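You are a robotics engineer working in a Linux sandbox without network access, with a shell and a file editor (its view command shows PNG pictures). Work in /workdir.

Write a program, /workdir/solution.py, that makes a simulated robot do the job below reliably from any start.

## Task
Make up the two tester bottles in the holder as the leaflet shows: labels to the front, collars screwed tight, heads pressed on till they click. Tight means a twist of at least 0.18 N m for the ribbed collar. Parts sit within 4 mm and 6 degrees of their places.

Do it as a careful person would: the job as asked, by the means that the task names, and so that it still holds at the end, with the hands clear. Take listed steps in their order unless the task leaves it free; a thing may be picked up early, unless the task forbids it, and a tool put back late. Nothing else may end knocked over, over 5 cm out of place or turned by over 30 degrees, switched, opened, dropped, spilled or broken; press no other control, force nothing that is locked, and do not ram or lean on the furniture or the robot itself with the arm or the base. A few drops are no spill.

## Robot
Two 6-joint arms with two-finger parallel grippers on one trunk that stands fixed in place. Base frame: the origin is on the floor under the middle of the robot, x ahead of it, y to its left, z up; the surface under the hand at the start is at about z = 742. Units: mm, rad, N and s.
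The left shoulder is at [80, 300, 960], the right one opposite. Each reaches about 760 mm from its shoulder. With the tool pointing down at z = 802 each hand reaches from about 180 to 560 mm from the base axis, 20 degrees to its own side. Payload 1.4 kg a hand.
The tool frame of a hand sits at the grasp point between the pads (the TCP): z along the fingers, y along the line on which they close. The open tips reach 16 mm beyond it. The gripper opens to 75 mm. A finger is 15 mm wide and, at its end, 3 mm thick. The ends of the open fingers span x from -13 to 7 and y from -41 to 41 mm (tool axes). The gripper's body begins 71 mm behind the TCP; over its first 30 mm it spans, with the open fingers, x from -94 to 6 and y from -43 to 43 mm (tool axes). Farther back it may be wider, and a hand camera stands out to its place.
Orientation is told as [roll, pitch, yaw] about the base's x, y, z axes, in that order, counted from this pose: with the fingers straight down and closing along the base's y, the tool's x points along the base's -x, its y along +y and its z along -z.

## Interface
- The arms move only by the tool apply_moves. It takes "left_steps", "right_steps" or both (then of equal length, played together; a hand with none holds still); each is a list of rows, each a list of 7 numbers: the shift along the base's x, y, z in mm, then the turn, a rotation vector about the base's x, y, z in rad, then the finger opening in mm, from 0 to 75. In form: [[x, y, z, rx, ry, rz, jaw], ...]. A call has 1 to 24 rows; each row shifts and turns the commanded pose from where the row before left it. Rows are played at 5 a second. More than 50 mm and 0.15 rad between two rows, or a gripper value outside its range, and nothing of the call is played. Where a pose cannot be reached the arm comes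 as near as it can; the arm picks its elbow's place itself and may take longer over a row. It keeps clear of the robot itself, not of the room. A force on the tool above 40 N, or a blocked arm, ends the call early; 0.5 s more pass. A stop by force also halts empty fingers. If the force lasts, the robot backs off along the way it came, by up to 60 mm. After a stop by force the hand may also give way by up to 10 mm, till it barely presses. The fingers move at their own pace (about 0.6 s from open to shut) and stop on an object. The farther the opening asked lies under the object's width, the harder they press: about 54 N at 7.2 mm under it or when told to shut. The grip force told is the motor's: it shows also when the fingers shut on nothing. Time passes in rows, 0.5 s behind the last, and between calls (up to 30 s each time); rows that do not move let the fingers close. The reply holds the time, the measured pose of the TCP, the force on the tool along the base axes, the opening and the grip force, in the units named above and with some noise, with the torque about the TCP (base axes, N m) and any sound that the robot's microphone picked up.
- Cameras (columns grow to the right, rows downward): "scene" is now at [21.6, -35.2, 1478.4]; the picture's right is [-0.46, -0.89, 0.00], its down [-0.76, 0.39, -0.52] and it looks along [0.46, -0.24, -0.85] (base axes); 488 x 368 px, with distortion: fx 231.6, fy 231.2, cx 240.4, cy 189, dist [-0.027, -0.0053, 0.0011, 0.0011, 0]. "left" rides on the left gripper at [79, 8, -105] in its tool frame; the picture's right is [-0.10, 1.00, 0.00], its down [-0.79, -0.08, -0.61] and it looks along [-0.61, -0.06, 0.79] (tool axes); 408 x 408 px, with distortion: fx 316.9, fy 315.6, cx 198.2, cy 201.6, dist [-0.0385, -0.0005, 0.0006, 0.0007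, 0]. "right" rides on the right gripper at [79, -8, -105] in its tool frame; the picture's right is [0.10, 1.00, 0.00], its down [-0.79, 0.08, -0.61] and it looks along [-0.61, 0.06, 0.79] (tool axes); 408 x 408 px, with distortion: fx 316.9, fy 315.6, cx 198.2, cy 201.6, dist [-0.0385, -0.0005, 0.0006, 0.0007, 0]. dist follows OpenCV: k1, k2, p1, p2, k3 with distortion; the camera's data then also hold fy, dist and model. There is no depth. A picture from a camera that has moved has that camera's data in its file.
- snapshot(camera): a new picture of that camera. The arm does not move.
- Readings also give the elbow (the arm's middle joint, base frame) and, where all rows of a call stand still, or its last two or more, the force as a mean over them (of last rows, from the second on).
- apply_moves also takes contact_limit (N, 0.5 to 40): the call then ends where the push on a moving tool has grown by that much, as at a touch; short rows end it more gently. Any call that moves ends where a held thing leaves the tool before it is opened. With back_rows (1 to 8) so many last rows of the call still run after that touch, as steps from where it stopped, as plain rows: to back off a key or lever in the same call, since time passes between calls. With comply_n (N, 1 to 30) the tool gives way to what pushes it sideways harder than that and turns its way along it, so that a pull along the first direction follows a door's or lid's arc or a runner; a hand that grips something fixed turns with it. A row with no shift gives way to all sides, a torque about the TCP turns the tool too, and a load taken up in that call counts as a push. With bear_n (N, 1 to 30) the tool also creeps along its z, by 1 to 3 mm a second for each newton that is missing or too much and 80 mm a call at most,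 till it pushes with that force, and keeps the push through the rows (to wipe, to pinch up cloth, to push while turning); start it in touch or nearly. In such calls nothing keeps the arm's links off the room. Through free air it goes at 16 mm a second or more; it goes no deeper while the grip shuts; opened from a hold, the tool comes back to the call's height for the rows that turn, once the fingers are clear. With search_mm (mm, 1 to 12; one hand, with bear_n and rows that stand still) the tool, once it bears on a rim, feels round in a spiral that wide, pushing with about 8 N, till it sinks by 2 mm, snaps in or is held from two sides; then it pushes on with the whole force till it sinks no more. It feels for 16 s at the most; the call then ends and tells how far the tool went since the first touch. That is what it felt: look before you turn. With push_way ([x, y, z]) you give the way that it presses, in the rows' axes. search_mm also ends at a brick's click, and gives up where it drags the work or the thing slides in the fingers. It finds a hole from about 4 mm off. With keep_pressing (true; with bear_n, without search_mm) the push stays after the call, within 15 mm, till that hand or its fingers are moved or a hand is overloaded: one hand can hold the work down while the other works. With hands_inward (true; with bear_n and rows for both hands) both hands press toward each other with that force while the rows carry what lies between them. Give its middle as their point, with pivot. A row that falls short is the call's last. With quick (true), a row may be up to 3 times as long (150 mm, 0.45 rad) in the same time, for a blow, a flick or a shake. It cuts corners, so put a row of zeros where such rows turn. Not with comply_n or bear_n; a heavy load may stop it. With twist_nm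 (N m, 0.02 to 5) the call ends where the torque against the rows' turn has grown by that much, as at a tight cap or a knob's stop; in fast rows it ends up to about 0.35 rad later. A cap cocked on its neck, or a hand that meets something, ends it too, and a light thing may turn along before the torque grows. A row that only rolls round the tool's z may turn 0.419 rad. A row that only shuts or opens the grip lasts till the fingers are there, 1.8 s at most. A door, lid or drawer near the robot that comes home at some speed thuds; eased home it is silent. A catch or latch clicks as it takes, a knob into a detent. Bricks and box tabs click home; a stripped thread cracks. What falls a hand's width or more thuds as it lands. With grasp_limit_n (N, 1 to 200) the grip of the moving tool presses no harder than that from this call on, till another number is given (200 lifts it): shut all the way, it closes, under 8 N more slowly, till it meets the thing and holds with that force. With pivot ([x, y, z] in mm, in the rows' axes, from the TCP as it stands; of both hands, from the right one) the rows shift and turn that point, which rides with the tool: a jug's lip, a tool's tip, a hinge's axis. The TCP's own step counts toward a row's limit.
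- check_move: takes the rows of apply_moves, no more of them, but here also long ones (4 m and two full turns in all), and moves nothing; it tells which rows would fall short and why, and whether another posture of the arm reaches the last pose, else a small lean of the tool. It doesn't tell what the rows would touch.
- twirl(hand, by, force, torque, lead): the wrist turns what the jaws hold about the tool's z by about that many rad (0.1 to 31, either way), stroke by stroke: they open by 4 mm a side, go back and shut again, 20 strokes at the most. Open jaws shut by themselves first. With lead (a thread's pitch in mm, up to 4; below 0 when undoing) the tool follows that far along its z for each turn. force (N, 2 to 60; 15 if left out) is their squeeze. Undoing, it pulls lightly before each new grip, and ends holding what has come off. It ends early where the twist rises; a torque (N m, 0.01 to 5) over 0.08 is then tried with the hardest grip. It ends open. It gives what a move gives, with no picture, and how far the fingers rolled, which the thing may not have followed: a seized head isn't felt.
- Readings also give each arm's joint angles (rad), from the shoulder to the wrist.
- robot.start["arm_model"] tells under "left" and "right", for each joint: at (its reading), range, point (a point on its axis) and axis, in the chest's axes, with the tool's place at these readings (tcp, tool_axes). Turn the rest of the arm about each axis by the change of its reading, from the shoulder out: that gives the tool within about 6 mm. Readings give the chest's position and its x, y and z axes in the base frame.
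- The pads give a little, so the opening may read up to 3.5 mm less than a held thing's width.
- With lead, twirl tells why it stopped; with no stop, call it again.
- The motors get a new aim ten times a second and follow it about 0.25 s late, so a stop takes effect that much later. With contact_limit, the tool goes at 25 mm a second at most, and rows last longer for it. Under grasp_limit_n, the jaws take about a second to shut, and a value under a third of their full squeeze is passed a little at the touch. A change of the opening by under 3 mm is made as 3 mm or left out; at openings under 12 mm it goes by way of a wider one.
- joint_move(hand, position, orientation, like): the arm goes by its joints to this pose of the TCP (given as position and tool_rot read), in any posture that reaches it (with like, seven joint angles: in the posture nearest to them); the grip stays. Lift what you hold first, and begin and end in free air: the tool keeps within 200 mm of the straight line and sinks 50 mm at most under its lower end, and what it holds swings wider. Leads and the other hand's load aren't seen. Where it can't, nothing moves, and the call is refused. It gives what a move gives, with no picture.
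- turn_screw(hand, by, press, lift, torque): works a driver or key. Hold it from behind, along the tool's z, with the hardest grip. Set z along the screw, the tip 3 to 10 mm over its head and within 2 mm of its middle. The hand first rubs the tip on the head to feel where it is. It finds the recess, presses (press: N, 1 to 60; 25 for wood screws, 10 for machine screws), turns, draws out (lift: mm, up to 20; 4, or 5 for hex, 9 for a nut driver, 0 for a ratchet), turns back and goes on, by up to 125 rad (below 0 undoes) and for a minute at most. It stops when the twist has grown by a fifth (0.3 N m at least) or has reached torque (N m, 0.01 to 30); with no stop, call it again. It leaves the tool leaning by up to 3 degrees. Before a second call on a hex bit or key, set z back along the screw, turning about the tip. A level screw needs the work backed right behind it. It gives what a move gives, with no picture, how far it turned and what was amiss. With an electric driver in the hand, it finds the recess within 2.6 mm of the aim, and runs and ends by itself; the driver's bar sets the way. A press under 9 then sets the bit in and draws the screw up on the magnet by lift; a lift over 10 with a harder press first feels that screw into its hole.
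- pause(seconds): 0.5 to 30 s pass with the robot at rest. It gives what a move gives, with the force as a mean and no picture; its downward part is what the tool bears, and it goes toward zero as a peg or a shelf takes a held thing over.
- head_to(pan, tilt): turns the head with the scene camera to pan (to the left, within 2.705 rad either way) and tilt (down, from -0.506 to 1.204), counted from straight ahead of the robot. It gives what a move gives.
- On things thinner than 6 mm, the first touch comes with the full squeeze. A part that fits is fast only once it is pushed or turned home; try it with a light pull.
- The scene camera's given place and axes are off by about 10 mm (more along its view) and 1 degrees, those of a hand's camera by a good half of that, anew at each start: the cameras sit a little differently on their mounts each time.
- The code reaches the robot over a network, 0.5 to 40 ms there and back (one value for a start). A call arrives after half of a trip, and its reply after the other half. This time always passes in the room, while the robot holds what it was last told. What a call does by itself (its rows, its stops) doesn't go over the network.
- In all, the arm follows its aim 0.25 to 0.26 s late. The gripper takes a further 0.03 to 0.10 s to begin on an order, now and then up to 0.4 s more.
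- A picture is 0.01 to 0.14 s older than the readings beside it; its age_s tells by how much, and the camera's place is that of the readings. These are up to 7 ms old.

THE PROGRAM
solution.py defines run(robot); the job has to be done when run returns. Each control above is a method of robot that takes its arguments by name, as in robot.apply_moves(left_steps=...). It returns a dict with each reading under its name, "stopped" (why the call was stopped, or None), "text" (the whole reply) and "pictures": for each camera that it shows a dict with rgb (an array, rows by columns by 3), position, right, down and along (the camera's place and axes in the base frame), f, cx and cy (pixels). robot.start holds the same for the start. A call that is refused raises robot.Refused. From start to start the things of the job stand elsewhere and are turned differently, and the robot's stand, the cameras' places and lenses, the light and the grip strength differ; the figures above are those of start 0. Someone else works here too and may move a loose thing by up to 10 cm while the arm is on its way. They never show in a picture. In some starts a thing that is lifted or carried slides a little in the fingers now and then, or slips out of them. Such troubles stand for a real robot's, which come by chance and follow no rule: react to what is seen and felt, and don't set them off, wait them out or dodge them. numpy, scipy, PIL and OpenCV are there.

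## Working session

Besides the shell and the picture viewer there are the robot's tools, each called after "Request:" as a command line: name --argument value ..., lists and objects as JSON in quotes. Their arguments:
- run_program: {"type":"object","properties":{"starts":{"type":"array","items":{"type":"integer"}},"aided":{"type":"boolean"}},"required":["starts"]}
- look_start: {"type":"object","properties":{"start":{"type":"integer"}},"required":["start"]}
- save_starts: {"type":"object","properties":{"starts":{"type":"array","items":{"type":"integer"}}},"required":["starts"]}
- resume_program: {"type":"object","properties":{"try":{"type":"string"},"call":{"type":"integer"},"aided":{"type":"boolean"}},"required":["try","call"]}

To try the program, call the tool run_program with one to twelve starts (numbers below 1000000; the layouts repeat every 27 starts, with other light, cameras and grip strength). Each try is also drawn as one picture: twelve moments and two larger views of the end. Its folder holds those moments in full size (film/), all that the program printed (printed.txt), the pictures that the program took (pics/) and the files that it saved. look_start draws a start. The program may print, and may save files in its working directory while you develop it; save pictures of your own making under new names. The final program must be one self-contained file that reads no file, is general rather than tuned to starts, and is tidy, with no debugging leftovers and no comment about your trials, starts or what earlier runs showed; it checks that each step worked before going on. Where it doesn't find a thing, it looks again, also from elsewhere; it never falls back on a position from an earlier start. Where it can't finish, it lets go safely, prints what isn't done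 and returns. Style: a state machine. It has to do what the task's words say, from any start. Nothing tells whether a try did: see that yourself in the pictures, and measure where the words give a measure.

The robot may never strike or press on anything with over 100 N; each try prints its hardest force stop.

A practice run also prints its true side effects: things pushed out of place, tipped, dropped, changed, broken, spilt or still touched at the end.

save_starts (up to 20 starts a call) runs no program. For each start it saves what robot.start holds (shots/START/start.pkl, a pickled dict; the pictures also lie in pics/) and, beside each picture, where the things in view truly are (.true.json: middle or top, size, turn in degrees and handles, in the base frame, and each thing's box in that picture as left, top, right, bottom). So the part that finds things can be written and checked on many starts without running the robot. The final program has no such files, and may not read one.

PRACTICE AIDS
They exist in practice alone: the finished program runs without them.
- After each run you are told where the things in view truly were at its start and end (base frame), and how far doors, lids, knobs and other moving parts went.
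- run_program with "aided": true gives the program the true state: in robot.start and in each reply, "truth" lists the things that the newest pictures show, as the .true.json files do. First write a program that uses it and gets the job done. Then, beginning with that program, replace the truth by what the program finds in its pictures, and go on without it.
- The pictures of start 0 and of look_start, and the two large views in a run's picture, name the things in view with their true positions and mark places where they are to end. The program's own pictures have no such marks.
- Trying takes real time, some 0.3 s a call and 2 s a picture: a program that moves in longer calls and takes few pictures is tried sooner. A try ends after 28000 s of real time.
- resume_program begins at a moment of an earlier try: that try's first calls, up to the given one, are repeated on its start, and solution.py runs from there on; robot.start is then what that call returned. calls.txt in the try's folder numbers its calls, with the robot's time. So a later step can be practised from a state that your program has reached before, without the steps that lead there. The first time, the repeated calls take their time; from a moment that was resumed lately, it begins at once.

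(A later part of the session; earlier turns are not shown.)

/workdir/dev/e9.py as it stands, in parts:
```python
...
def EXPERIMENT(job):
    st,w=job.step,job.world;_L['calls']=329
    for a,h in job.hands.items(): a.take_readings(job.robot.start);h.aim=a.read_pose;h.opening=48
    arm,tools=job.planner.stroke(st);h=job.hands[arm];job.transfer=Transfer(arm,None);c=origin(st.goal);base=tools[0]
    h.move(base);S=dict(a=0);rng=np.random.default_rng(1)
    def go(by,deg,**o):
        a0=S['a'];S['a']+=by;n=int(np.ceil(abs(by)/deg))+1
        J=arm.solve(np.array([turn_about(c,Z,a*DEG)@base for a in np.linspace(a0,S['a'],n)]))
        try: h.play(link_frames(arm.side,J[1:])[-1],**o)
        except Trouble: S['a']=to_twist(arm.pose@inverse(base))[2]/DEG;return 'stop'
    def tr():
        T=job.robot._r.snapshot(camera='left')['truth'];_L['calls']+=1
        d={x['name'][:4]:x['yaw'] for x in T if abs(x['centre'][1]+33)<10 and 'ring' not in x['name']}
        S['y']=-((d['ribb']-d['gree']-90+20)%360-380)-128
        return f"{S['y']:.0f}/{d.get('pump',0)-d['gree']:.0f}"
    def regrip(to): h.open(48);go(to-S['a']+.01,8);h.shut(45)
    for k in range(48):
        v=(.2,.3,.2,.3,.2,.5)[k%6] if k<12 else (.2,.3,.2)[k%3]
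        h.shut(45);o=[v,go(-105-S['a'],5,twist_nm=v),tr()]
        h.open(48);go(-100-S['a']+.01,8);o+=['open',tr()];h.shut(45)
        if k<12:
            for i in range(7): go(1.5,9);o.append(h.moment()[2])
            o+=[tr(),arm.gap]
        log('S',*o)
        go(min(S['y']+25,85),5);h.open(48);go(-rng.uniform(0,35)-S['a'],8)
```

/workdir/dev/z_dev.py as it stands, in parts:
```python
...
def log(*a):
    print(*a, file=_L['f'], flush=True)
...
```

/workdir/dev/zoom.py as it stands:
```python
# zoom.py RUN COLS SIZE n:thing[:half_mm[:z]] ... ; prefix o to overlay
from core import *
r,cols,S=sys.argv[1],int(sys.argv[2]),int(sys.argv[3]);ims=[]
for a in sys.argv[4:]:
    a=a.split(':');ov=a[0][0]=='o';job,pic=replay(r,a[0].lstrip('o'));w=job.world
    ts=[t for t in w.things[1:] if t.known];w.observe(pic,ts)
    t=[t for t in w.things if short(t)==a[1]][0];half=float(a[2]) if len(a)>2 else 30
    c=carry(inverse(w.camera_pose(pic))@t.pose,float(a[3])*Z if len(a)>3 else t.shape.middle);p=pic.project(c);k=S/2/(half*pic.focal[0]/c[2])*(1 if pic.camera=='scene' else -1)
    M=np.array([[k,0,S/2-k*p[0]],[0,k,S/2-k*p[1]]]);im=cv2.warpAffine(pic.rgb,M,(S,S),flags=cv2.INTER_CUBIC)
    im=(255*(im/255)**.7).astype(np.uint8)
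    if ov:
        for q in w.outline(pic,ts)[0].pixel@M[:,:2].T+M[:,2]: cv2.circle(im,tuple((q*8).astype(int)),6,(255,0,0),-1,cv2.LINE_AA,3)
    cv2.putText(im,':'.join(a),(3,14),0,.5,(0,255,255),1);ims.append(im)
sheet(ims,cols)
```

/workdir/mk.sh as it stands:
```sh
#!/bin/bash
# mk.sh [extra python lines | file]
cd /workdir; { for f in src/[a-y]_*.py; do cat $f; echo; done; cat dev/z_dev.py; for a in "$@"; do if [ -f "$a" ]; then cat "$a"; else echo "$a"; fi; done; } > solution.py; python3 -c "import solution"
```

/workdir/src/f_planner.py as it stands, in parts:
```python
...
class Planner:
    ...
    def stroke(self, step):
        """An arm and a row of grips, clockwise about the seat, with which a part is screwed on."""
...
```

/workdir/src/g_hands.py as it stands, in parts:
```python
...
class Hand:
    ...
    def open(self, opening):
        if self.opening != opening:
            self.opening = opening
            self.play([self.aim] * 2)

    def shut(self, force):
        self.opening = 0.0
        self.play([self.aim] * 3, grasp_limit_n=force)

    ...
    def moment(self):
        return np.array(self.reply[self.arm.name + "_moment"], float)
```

```bash
cd /workdir && grep -h '^S' runs/020_*/log.txt | cut -c1-110 | head -48; grep -h '^S' runs/019_*/log.txt | cut -c1-110 | head -20; python3 dev/zoom.py 015 3 400 $(grep -B0 '  p' runs/015_start3/log.txt | sed -n '2,4p' | awk '{print substr($1,2)":co0:24:10"}')
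```

```text
S 0.2 stop 10/36 open 9/36 -0.05 -0.03 -0.09 -0.11 -0.1 -0.07 -0.05 2/36 30.8
S 0.3 stop 13/36 open 7/36 -0.05 -0.06 -0.05 -0.06 -0.08 -0.04 -0.07 0/36 30.8
S 0.2 stop 10/37 open 10/37 0.0 -0.04 -0.16 -0.06 -0.19 -0.11 -0.1 4/37 30.9
S 0.3 stop 15/37 open -13/40 -0.02 -0.07 -0.06 -0.06 -0.06 -0.09 -0.05 -21/40 30.9
S 0.2 stop 9/39 open 9/39 -0.03 -0.04 -0.1 -0.07 -0.09 -0.07 -0.09 -6/46 30.1
S 0.5 stop 18/46 open 18/46 -0.03 -0.02 -0.16 -0.28 -0.31 -0.22 -0.22 9/46 31.0
S 0.2 stop 11/46 open 11/46 -0.04 -0.16 -0.26 -0.2 -0.19 -0.16 -0.09 3/47 30.9
S 0.3 stop 12/47 open 12/47 0.03 -0.05 -0.14 -0.27 -0.24 -0.24 -0.15 7/47 31.0
S 0.2 stop 11/47 open 10/47 -0.04 -0.08 -0.26 -0.13 -0.12 -0.12 -0.13 3/48 30.9
S 0.3 stop 13/48 open 13/48 -0.05 -0.09 -0.14 -0.14 -0.18 -0.1 -0.16 6/49 31.0
S 0.2 stop 11/48 open 11/48 -0.03 -0.01 -0.19 -0.07 -0.09 -0.17 -0.08 4/48 31.0
S 0.5 stop 21/49 open -5/62 0.01 -0.06 -0.09 -0.07 -0.06 -0.07 -0.08 -13/62 30.4
S 0.2 stop 10/62 open 10/62
S 0.3 stop 15/63 open 15/63
S 0.2 stop 12/62 open 12/62
S 0.2 stop 11/62 open 11/62
S 0.3 stop 13/62 open 13/62
S 0.2 stop 10/61 open 4/64
S 0.2 stop 11/65 open 11/65
S 0.3 stop 13/65 open 13/65
S 0.2 stop 10/65 open 11/65
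S 0.2 stop 10/66 open 10/66
S 0.3 stop 14/67 open 14/66
S 0.2 stop 12/67 open 12/67
S 0.2 stop 10/66 open 10/66
S 0.3 stop 15/68 open 15/68
S 0.2 stop 10/68 open 9/69
S 0.2 stop 12/69 open 11/69
S 0.3 stop 16/69 open 17/69
S 0.2 stop 13/67 open -1/74
S 0.2 stop 9/73 open 9/73
S 0.3 stop 15/78 open 9/81
S 0.2 stop 10/80 open 10/80
S 0.2 stop 13/80 open 5/84
S 0.3 stop 12/84 open -3/97
S 0.2 stop 12/97 open -5/103
S 0.2 stop 11/102 open 11/102
S 0.3 stop 12/103 open 13/103
S 0.2 stop 10/103 open 4/106
S 0.2 stop 11/107 open 11/107
S 0.3 stop 16/107 open 16/107
S 0.2 stop 10/106 open -4/115
S 0.2 stop 9/115 open 9/115
S 0.3 stop 14/115 open 14/115
S 0.2 stop 13/115 open 13/115
S 0.2 stop 11/125 open 11/125
S 0.3 stop 13/124 open 13/125
S 0.2 stop 12/125 open 13/124
S C stop 19/35 g30.0 23.1 18/36 6.5 18/36 6.6 18/36 open 18/36
S D stop 24/36 g30.8 open -16/57
S E stop 18/56 g31.0 3.8 17/57 open 17/57
S C stop 18/57 g30.0 23.3 18/56 6.9 18/57 7.2 18/57 open 17/57
S D stop 24/56 g31.0 open 17/59
S E stop 18/59 g30.3 4.1 19/59 open 18/60
S C stop 19/59 g30.4 23.2 19/59 7.3 19/59 6.7 19/59 open 19/60
S D stop 27/59 g30.0 open -29/92
S E stop 18/92 g30.8 4.0 18/92 open 18/91
S C stop 19/92 g30.8 23.6 19/91 7.9 19/91 5.8 19/91 open 19/92
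S D stop 25/91 g30.0 open -7/105
S E stop 18/104 g31.0 3.1 18/104 open 18/105
S C stop 18/103 g30.8 23.4 18/103 7.7 18/103 5.6 18/103 open 18/103
S D stop 27/103 g30.1 open 27/103
S E stop 18/103 g30.9 1.9 18/103 open 18/103
S C stop 19/103 g30.1 23.3 19/103 7.2 19/103 6.8 19/103 open 19/103
S D stop 25/103 g30.6 open 26/103
S E stop 18/103 g30.0 1.1 11/106 open -4/109
S C stop 19/107 g30.4 23.6 19/107 7.4 19/107 7.7 19/107 open 19/107
S D stop 25/107 g30.0 open 25/107Traceback (most recent call last):
  File "/workdir/dev/zoom.py", line 5, in <module>
    a=a.split(':');ov=a[0][0]=='o';job,pic=replay(r,a[0].lstrip('o'));w=job.world
                                           ~~~~~~^^^^^^^^^^^^^^^^^^^^
  File "/workdir/dev/core.py", line 8, in replay
    d=rundir(r);job=_load(f'{d}/st/p{int(n):03d}.job',None);_L['job']=job
                                     ~~~^^^
ValueError: invalid literal for int() with base 10: '-'
```

View /tmp/m.png

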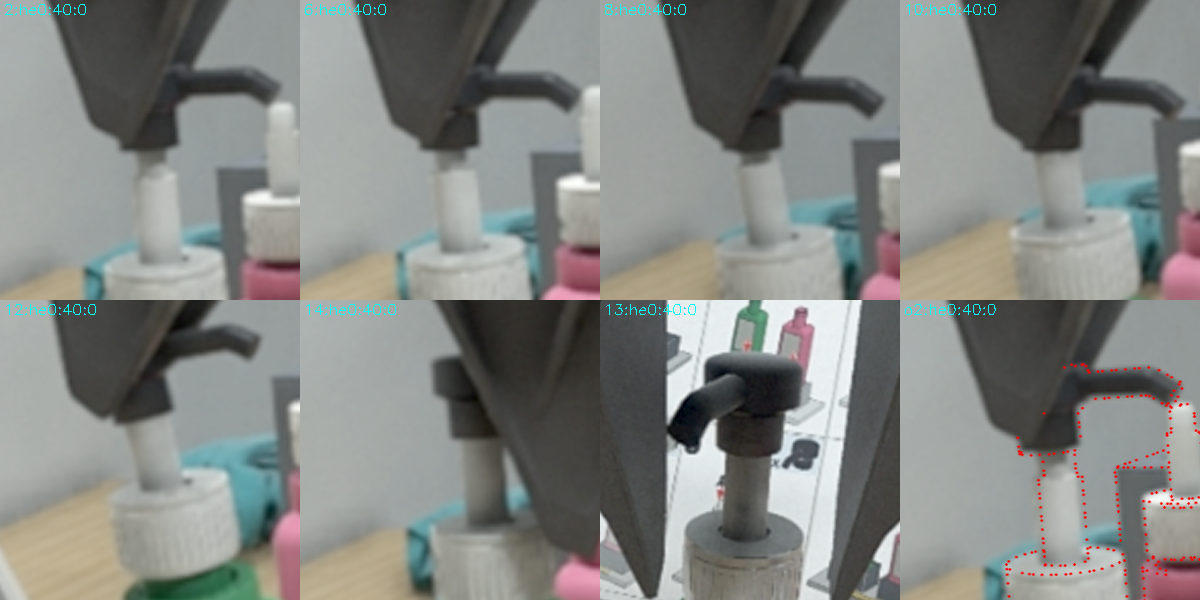

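```bash
cd /workdir && grep -E '^==|^  p[0-9]' runs/015_start3/log.txt | cut -c1-40 | head -24 | tr '\n' ';'; python3 dev/zoom.py 015 3 400 9:co0:24:10 10:co0:24:10 11:co0:24:10
```

```text
== INSERT step6 collar call286 cpu0;  p1 r bobo119:83 grbo171:89 pibo10:57 g;  p2 l ho260:87 pubo305:63 grbo211:87 pi;  p3 r ho5:66 bobo134:78 grbo228:90 pibo;  p4 l ho260:87 pubo305:63 grbo211:87 pi;  p4 l co047:79 seat[-0.5 -0.6 29.1] ax[;  p5 r ho48:82 bobo145:68 grbo225:93 pib;  p6 l ho260:87 pubo305:63 grbo181:87 pi;== RELEASE step6 collar call295 cpu3;  p7 r ho4:81 bobo153:78 grbo161:93 pibo;  p8 l ho260:86 pubo305:63 grbo180:87 pi;== CHOOSE step6 collar call299 cpu4;== TIGHTEN step6 collar call299 cpu4;  p9 l grbo39:86 pibo46:90 grri98:91 pir;  p10 l grbo192:92 pibo44:88 grri116:73 ;  p11 l ho51:69 pubo102:82 grbo101:91 pi;== CHOOSE step6 collar call334 cpu6;== PICK step7 collar call334 cpu6;  p12 r ho223:74 pubo292:73 pibo36:98 co;  p13 r ho206:72 pubo252:66 pibo24:99 co;  p14 r ho180:73 pubo201:68 pibo7:100 co;  p15 r ho195:72 pubo194:66 pibo17:100 c;== ALIGN step7 collar call347 cpu7;  p16 l ho72:90 pubo416:71 grbo116:93 pi;
```

View /tmp/m.png

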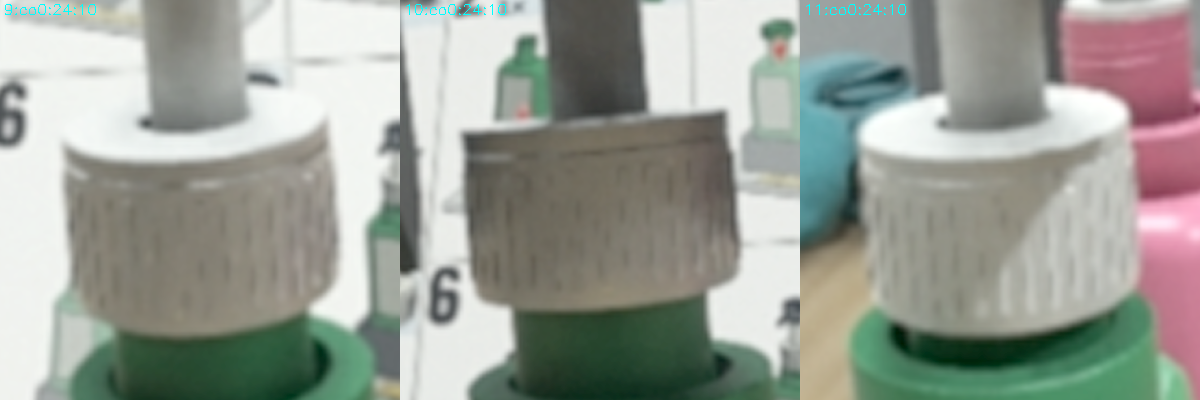

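```bash
cd /workdir && python3 - <<'P'
s=open('dev/e9.py').read()
s=s[:s.index('    for k in range(48)')]+'''    def stroke(grip,T,deg):
        h.shut(grip);a=S['a'];r=go(-105-a,deg,twist_nm=T);m=h.moment()[2];d=a-S['a']
        h.open(48);go(-rng.uniform(10,45)-S['a'],8)
        return f"[{d:.1f}{'' if r else '!'} {m:.2f} {tr()}]"
    for k in range(30):
        g=(45,20,12)[k%3]
        o=[g,stroke(45 if k%2 else 24,.5,5),stroke(g,.25,2),stroke(g,.2,2),stroke(g,.2,2)]
        log('S',*o)
        go(-100-S['a'],8);h.shut(45);go(min(S['y']+25,85),5);h.open(48);go(-rng.uniform(0,35)-S['a'],8)
'''
open('dev/e11.py','w').write(s)
P
./mk.sh dev/e11.py
```

```text
(no output)
```

Request:
resume_program --try "015_start3" --call 329 --aided true

```text
start 3: the program ran to its end; ended at 1498 s after 751 calls; force stops 0; side effects: none; picture: runs/023_start3/film.png
truly, at the start (base frame, mm): green bottle middle [513.0, 99.0, 837.0], turned -90.0 degrees; green neck ring middle [457.0, 159.0, 763.0], turned 156.0 degrees; pump middle [523.0, -308.0, 862.0], turned -90.0 degrees; pink bottle middle [513.0, 199.0, 837.0], turned -90.0 degrees; pink neck ring middle [415.0, 93.0, 763.0], turned -1.0 degrees; ribbed collar middle [435.0, -264.0, 767.0], turned -90.0 degrees; pump head middle [422.0, -366.0, 768.0], turned -90.0 degrees; ribbed collar middle [435.0, -316.0, 767.0], turned -90.0 degrees; pump head middle [421.0, -416.0, 768.0], turned -90.0 degrees; pump board middle [475.0, -343.0, 833.0], turned -90.0 degrees; bottle board middle [473.0, 149.0, 753.0], turned -90.0 degrees; bottle holder middle [443.0, -83.0, 775.0], turned -89.0 degrees; orange towel middle [667.0, 377.0, 775.0], its own corners [[717.0, 260.0, 750.0], [622.0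, 385.0, 752.0], [707.0, 418.0, 786.0], [704.0, 301.0, 791.0]], 17% lying open; teal t-shirt middle [704.0, -541.0, 777.0], its own corners (two of the hem, then the upper outer ends) [[768.0, -558.0, 750.0], [737.0, -471.0, 750.0], [706.0, -445.0, 750.0], [750.0, -622.0, 750.0]], the middle of its top edge [604.0, -523.0, 751.0], 20% lying open; tester leaflet middle [751.0, -16.0, 881.0], turned -90.0 degrees
truly, at the end (base frame, mm): green bottle middle [447.0, -33.0, 841.0], turned -87.0 degrees; green neck ring middle [447.0, -33.0, 895.0], turned 132.0 degrees; pump middle [447.0, -33.0, 866.0], turned 102.0 degrees; pink bottle middle [449.0, -133.0, 841.0], turned -88.0 degrees; pink neck ring middle [448.0, -132.0, 895.0], turned -30.0 degrees; pump middle [448.0, -132.0, 866.0], turned -59.0 degrees; ribbed collar middle [435.0, -264.0, 767.0], turned -90.0 degrees; pump head middle [422.0, -366.0, 768.0], turned -90.0 degrees; ribbed collar middle [447.0, -33.0, 916.0], turned -104.0 degrees; pump head middle [421.0, -416.0, 768.0], turned -90.0 degrees; bottle holder middle [443.0, -83.0, 775.0], turned -89.0 degrees; bottle board middle [473.0, 149.0, 753.0], turned -90.0 degrees; tester leaflet middle [751.0, -16.0, 881.0], turned -90.0 degrees; pump board middle [475.0, -343.0, 833.0], turned -90.0 degrees
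```

```bash
cd /workdir && grep -h '^S' runs/023_*/log.txt | cut -c1-110; grep -c heard runs/023_*/log.txt
```

```text
S 45 [89.7 0.04 4/36] [13.0 0.02 -8/48] [20.7 0.04 9/48] [2.3 -0.03 11/48]
S 20 [43.1 0.00 4/51] [17.1 0.06 10/51] [3.0 0.01 9/48] [3.3 0.05 11/48]
S 12 [50.9 0.07 20/50] [15.6 -0.04 20/51] [13.9 0.00 20/51] [3.8 0.03 21/50]
S 45 [42.6 -0.02 -20/80] [34.3 0.02 10/80] [1.9 -0.02 11/80] [1.9 0.01 13/79]
S 20 [44.8 0.03 18/79] [13.5 0.05 19/79] [1.2 0.02 19/79] [1.1 0.02 19/79]
S 12 [52.5 -0.04 -5/94] [17.1 0.03 10/93] [12.6 0.01 10/92] [3.1 0.01 13/92]
S 45 [51.8 0.03 -8/113] [20.7 0.05 10/113] [1.9 0.03 11/112] [1.1 -0.02 12/113]
S 20 [43.2 0.04 19/112] [7.4 0.06 18/113] [2.2 0.05 19/112] [1.0 -0.05 19/112]
S 12 [48.6 0.06 17/113] [17.2 0.03 18/113] [9.9 0.07 18/112] [2.3 -0.01 18/113]
S 45 [57.0 0.05 21/113] [2.1 0.02 22/113] [1.2 0.02 22/113] [0.6 0.08 22/113]
S 20 [65.3 0.05 19/113] [2.5 -0.03 19/112] [12.2 0.01 19/113] [1.2 0.01 19/112]
S 12 [44.8 0.01 22/112] [4.3 0.01 22/112] [1.1 0.00 21/113] [12.3 0.00 21/112]
S 45 [78.8 -0.02 18/112] [1.8 -0.04 19/112] [2.9 -0.03 21/112] [1.7 0.00 21/112]
S 20 [31.2 0.05 19/111] [1.9 -0.03 19/112] [1.7 -0.02 19/112] [2.2 -0.01 19/112]
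S 12 [51.9 0.00 17/112] [4.3 0.02 17/112] [1.2 0.01 17/112] [7.6 0.02 17/112]
S 45 [43.4 0.02 -16/129] [29.2 0.01 9/130] [3.5 -0.04 12/129] [2.9 -0.03 14/129]
S 20 [59.5 0.03 17/130] [6.5 -0.02 18/129] [1.6 0.01 18/129] [1.1 -0.03 17/130]
S 12 [43.8 0.00 18/129] [8.5 0.01 18/129] [15.1 -0.04 22/129] [3.0 0.01 22/129]
S 45 [46.5 0.04 17/129] [0.8 -0.04 18/129] [1.7 0.00 19/129] [2.0 0.02 21/128]
S 20 [44.3 0.01 21/128] [2.9 -0.02 21/129] [0.5 0.01 15/142] [1.5 -0.01 16/142]
S 12 [61.8 -0.02 -6/152] [19.1 0.03 9/152] [1.2 0.00 9/152] [1.7 0.03 10/151]
S 45 [42.3 -0.02 -8/171] [22.8 -0.04 12/172] [2.3 0.00 14/171] [1.6 -0.01 16/171]
S 20 [45.6 0.00 18/171] [3.5 0.01 18/171] [1.2 -0.02 18/171] [1.5 0.00 18/171]
S 12 [43.0 0.04 18/171] [3.5 0.00 18/171] [25.8 0.03 18/171] [2.2 -0.01 18/171]
S 45 [78.7 0.02 20/171] [2.1 -0.02 21/171] [1.1 -0.02 21/171] [9.3 -0.02 29/171]
S 20 [38.5 -0.03 19/171] [4.1 -0.02 19/170] [1.4 0.02 20/170] [1.0 0.03 20/170]
S 12 [43.6 0.06 17/170] [2.6 -0.04 18/170] [2.5 -0.01 17/170] [4.8 0.04 17/170]
S 45 [42.5 0.04 -7/184] [18.6 0.05 10/184] [1.9 -0.05 10/184] [2.2 -0.01 12/184]
S 20 [81.2 0.02 21/183] [4.0 0.01 21/184] [1.0 0.05 21/183] [1.0 0.02 21/183]
S 12 [30.8 0.04 18/182] [13.3 0.03 18/183] [2.5 -0.01 13/189] [7.5 0.10 13/189]
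0
```

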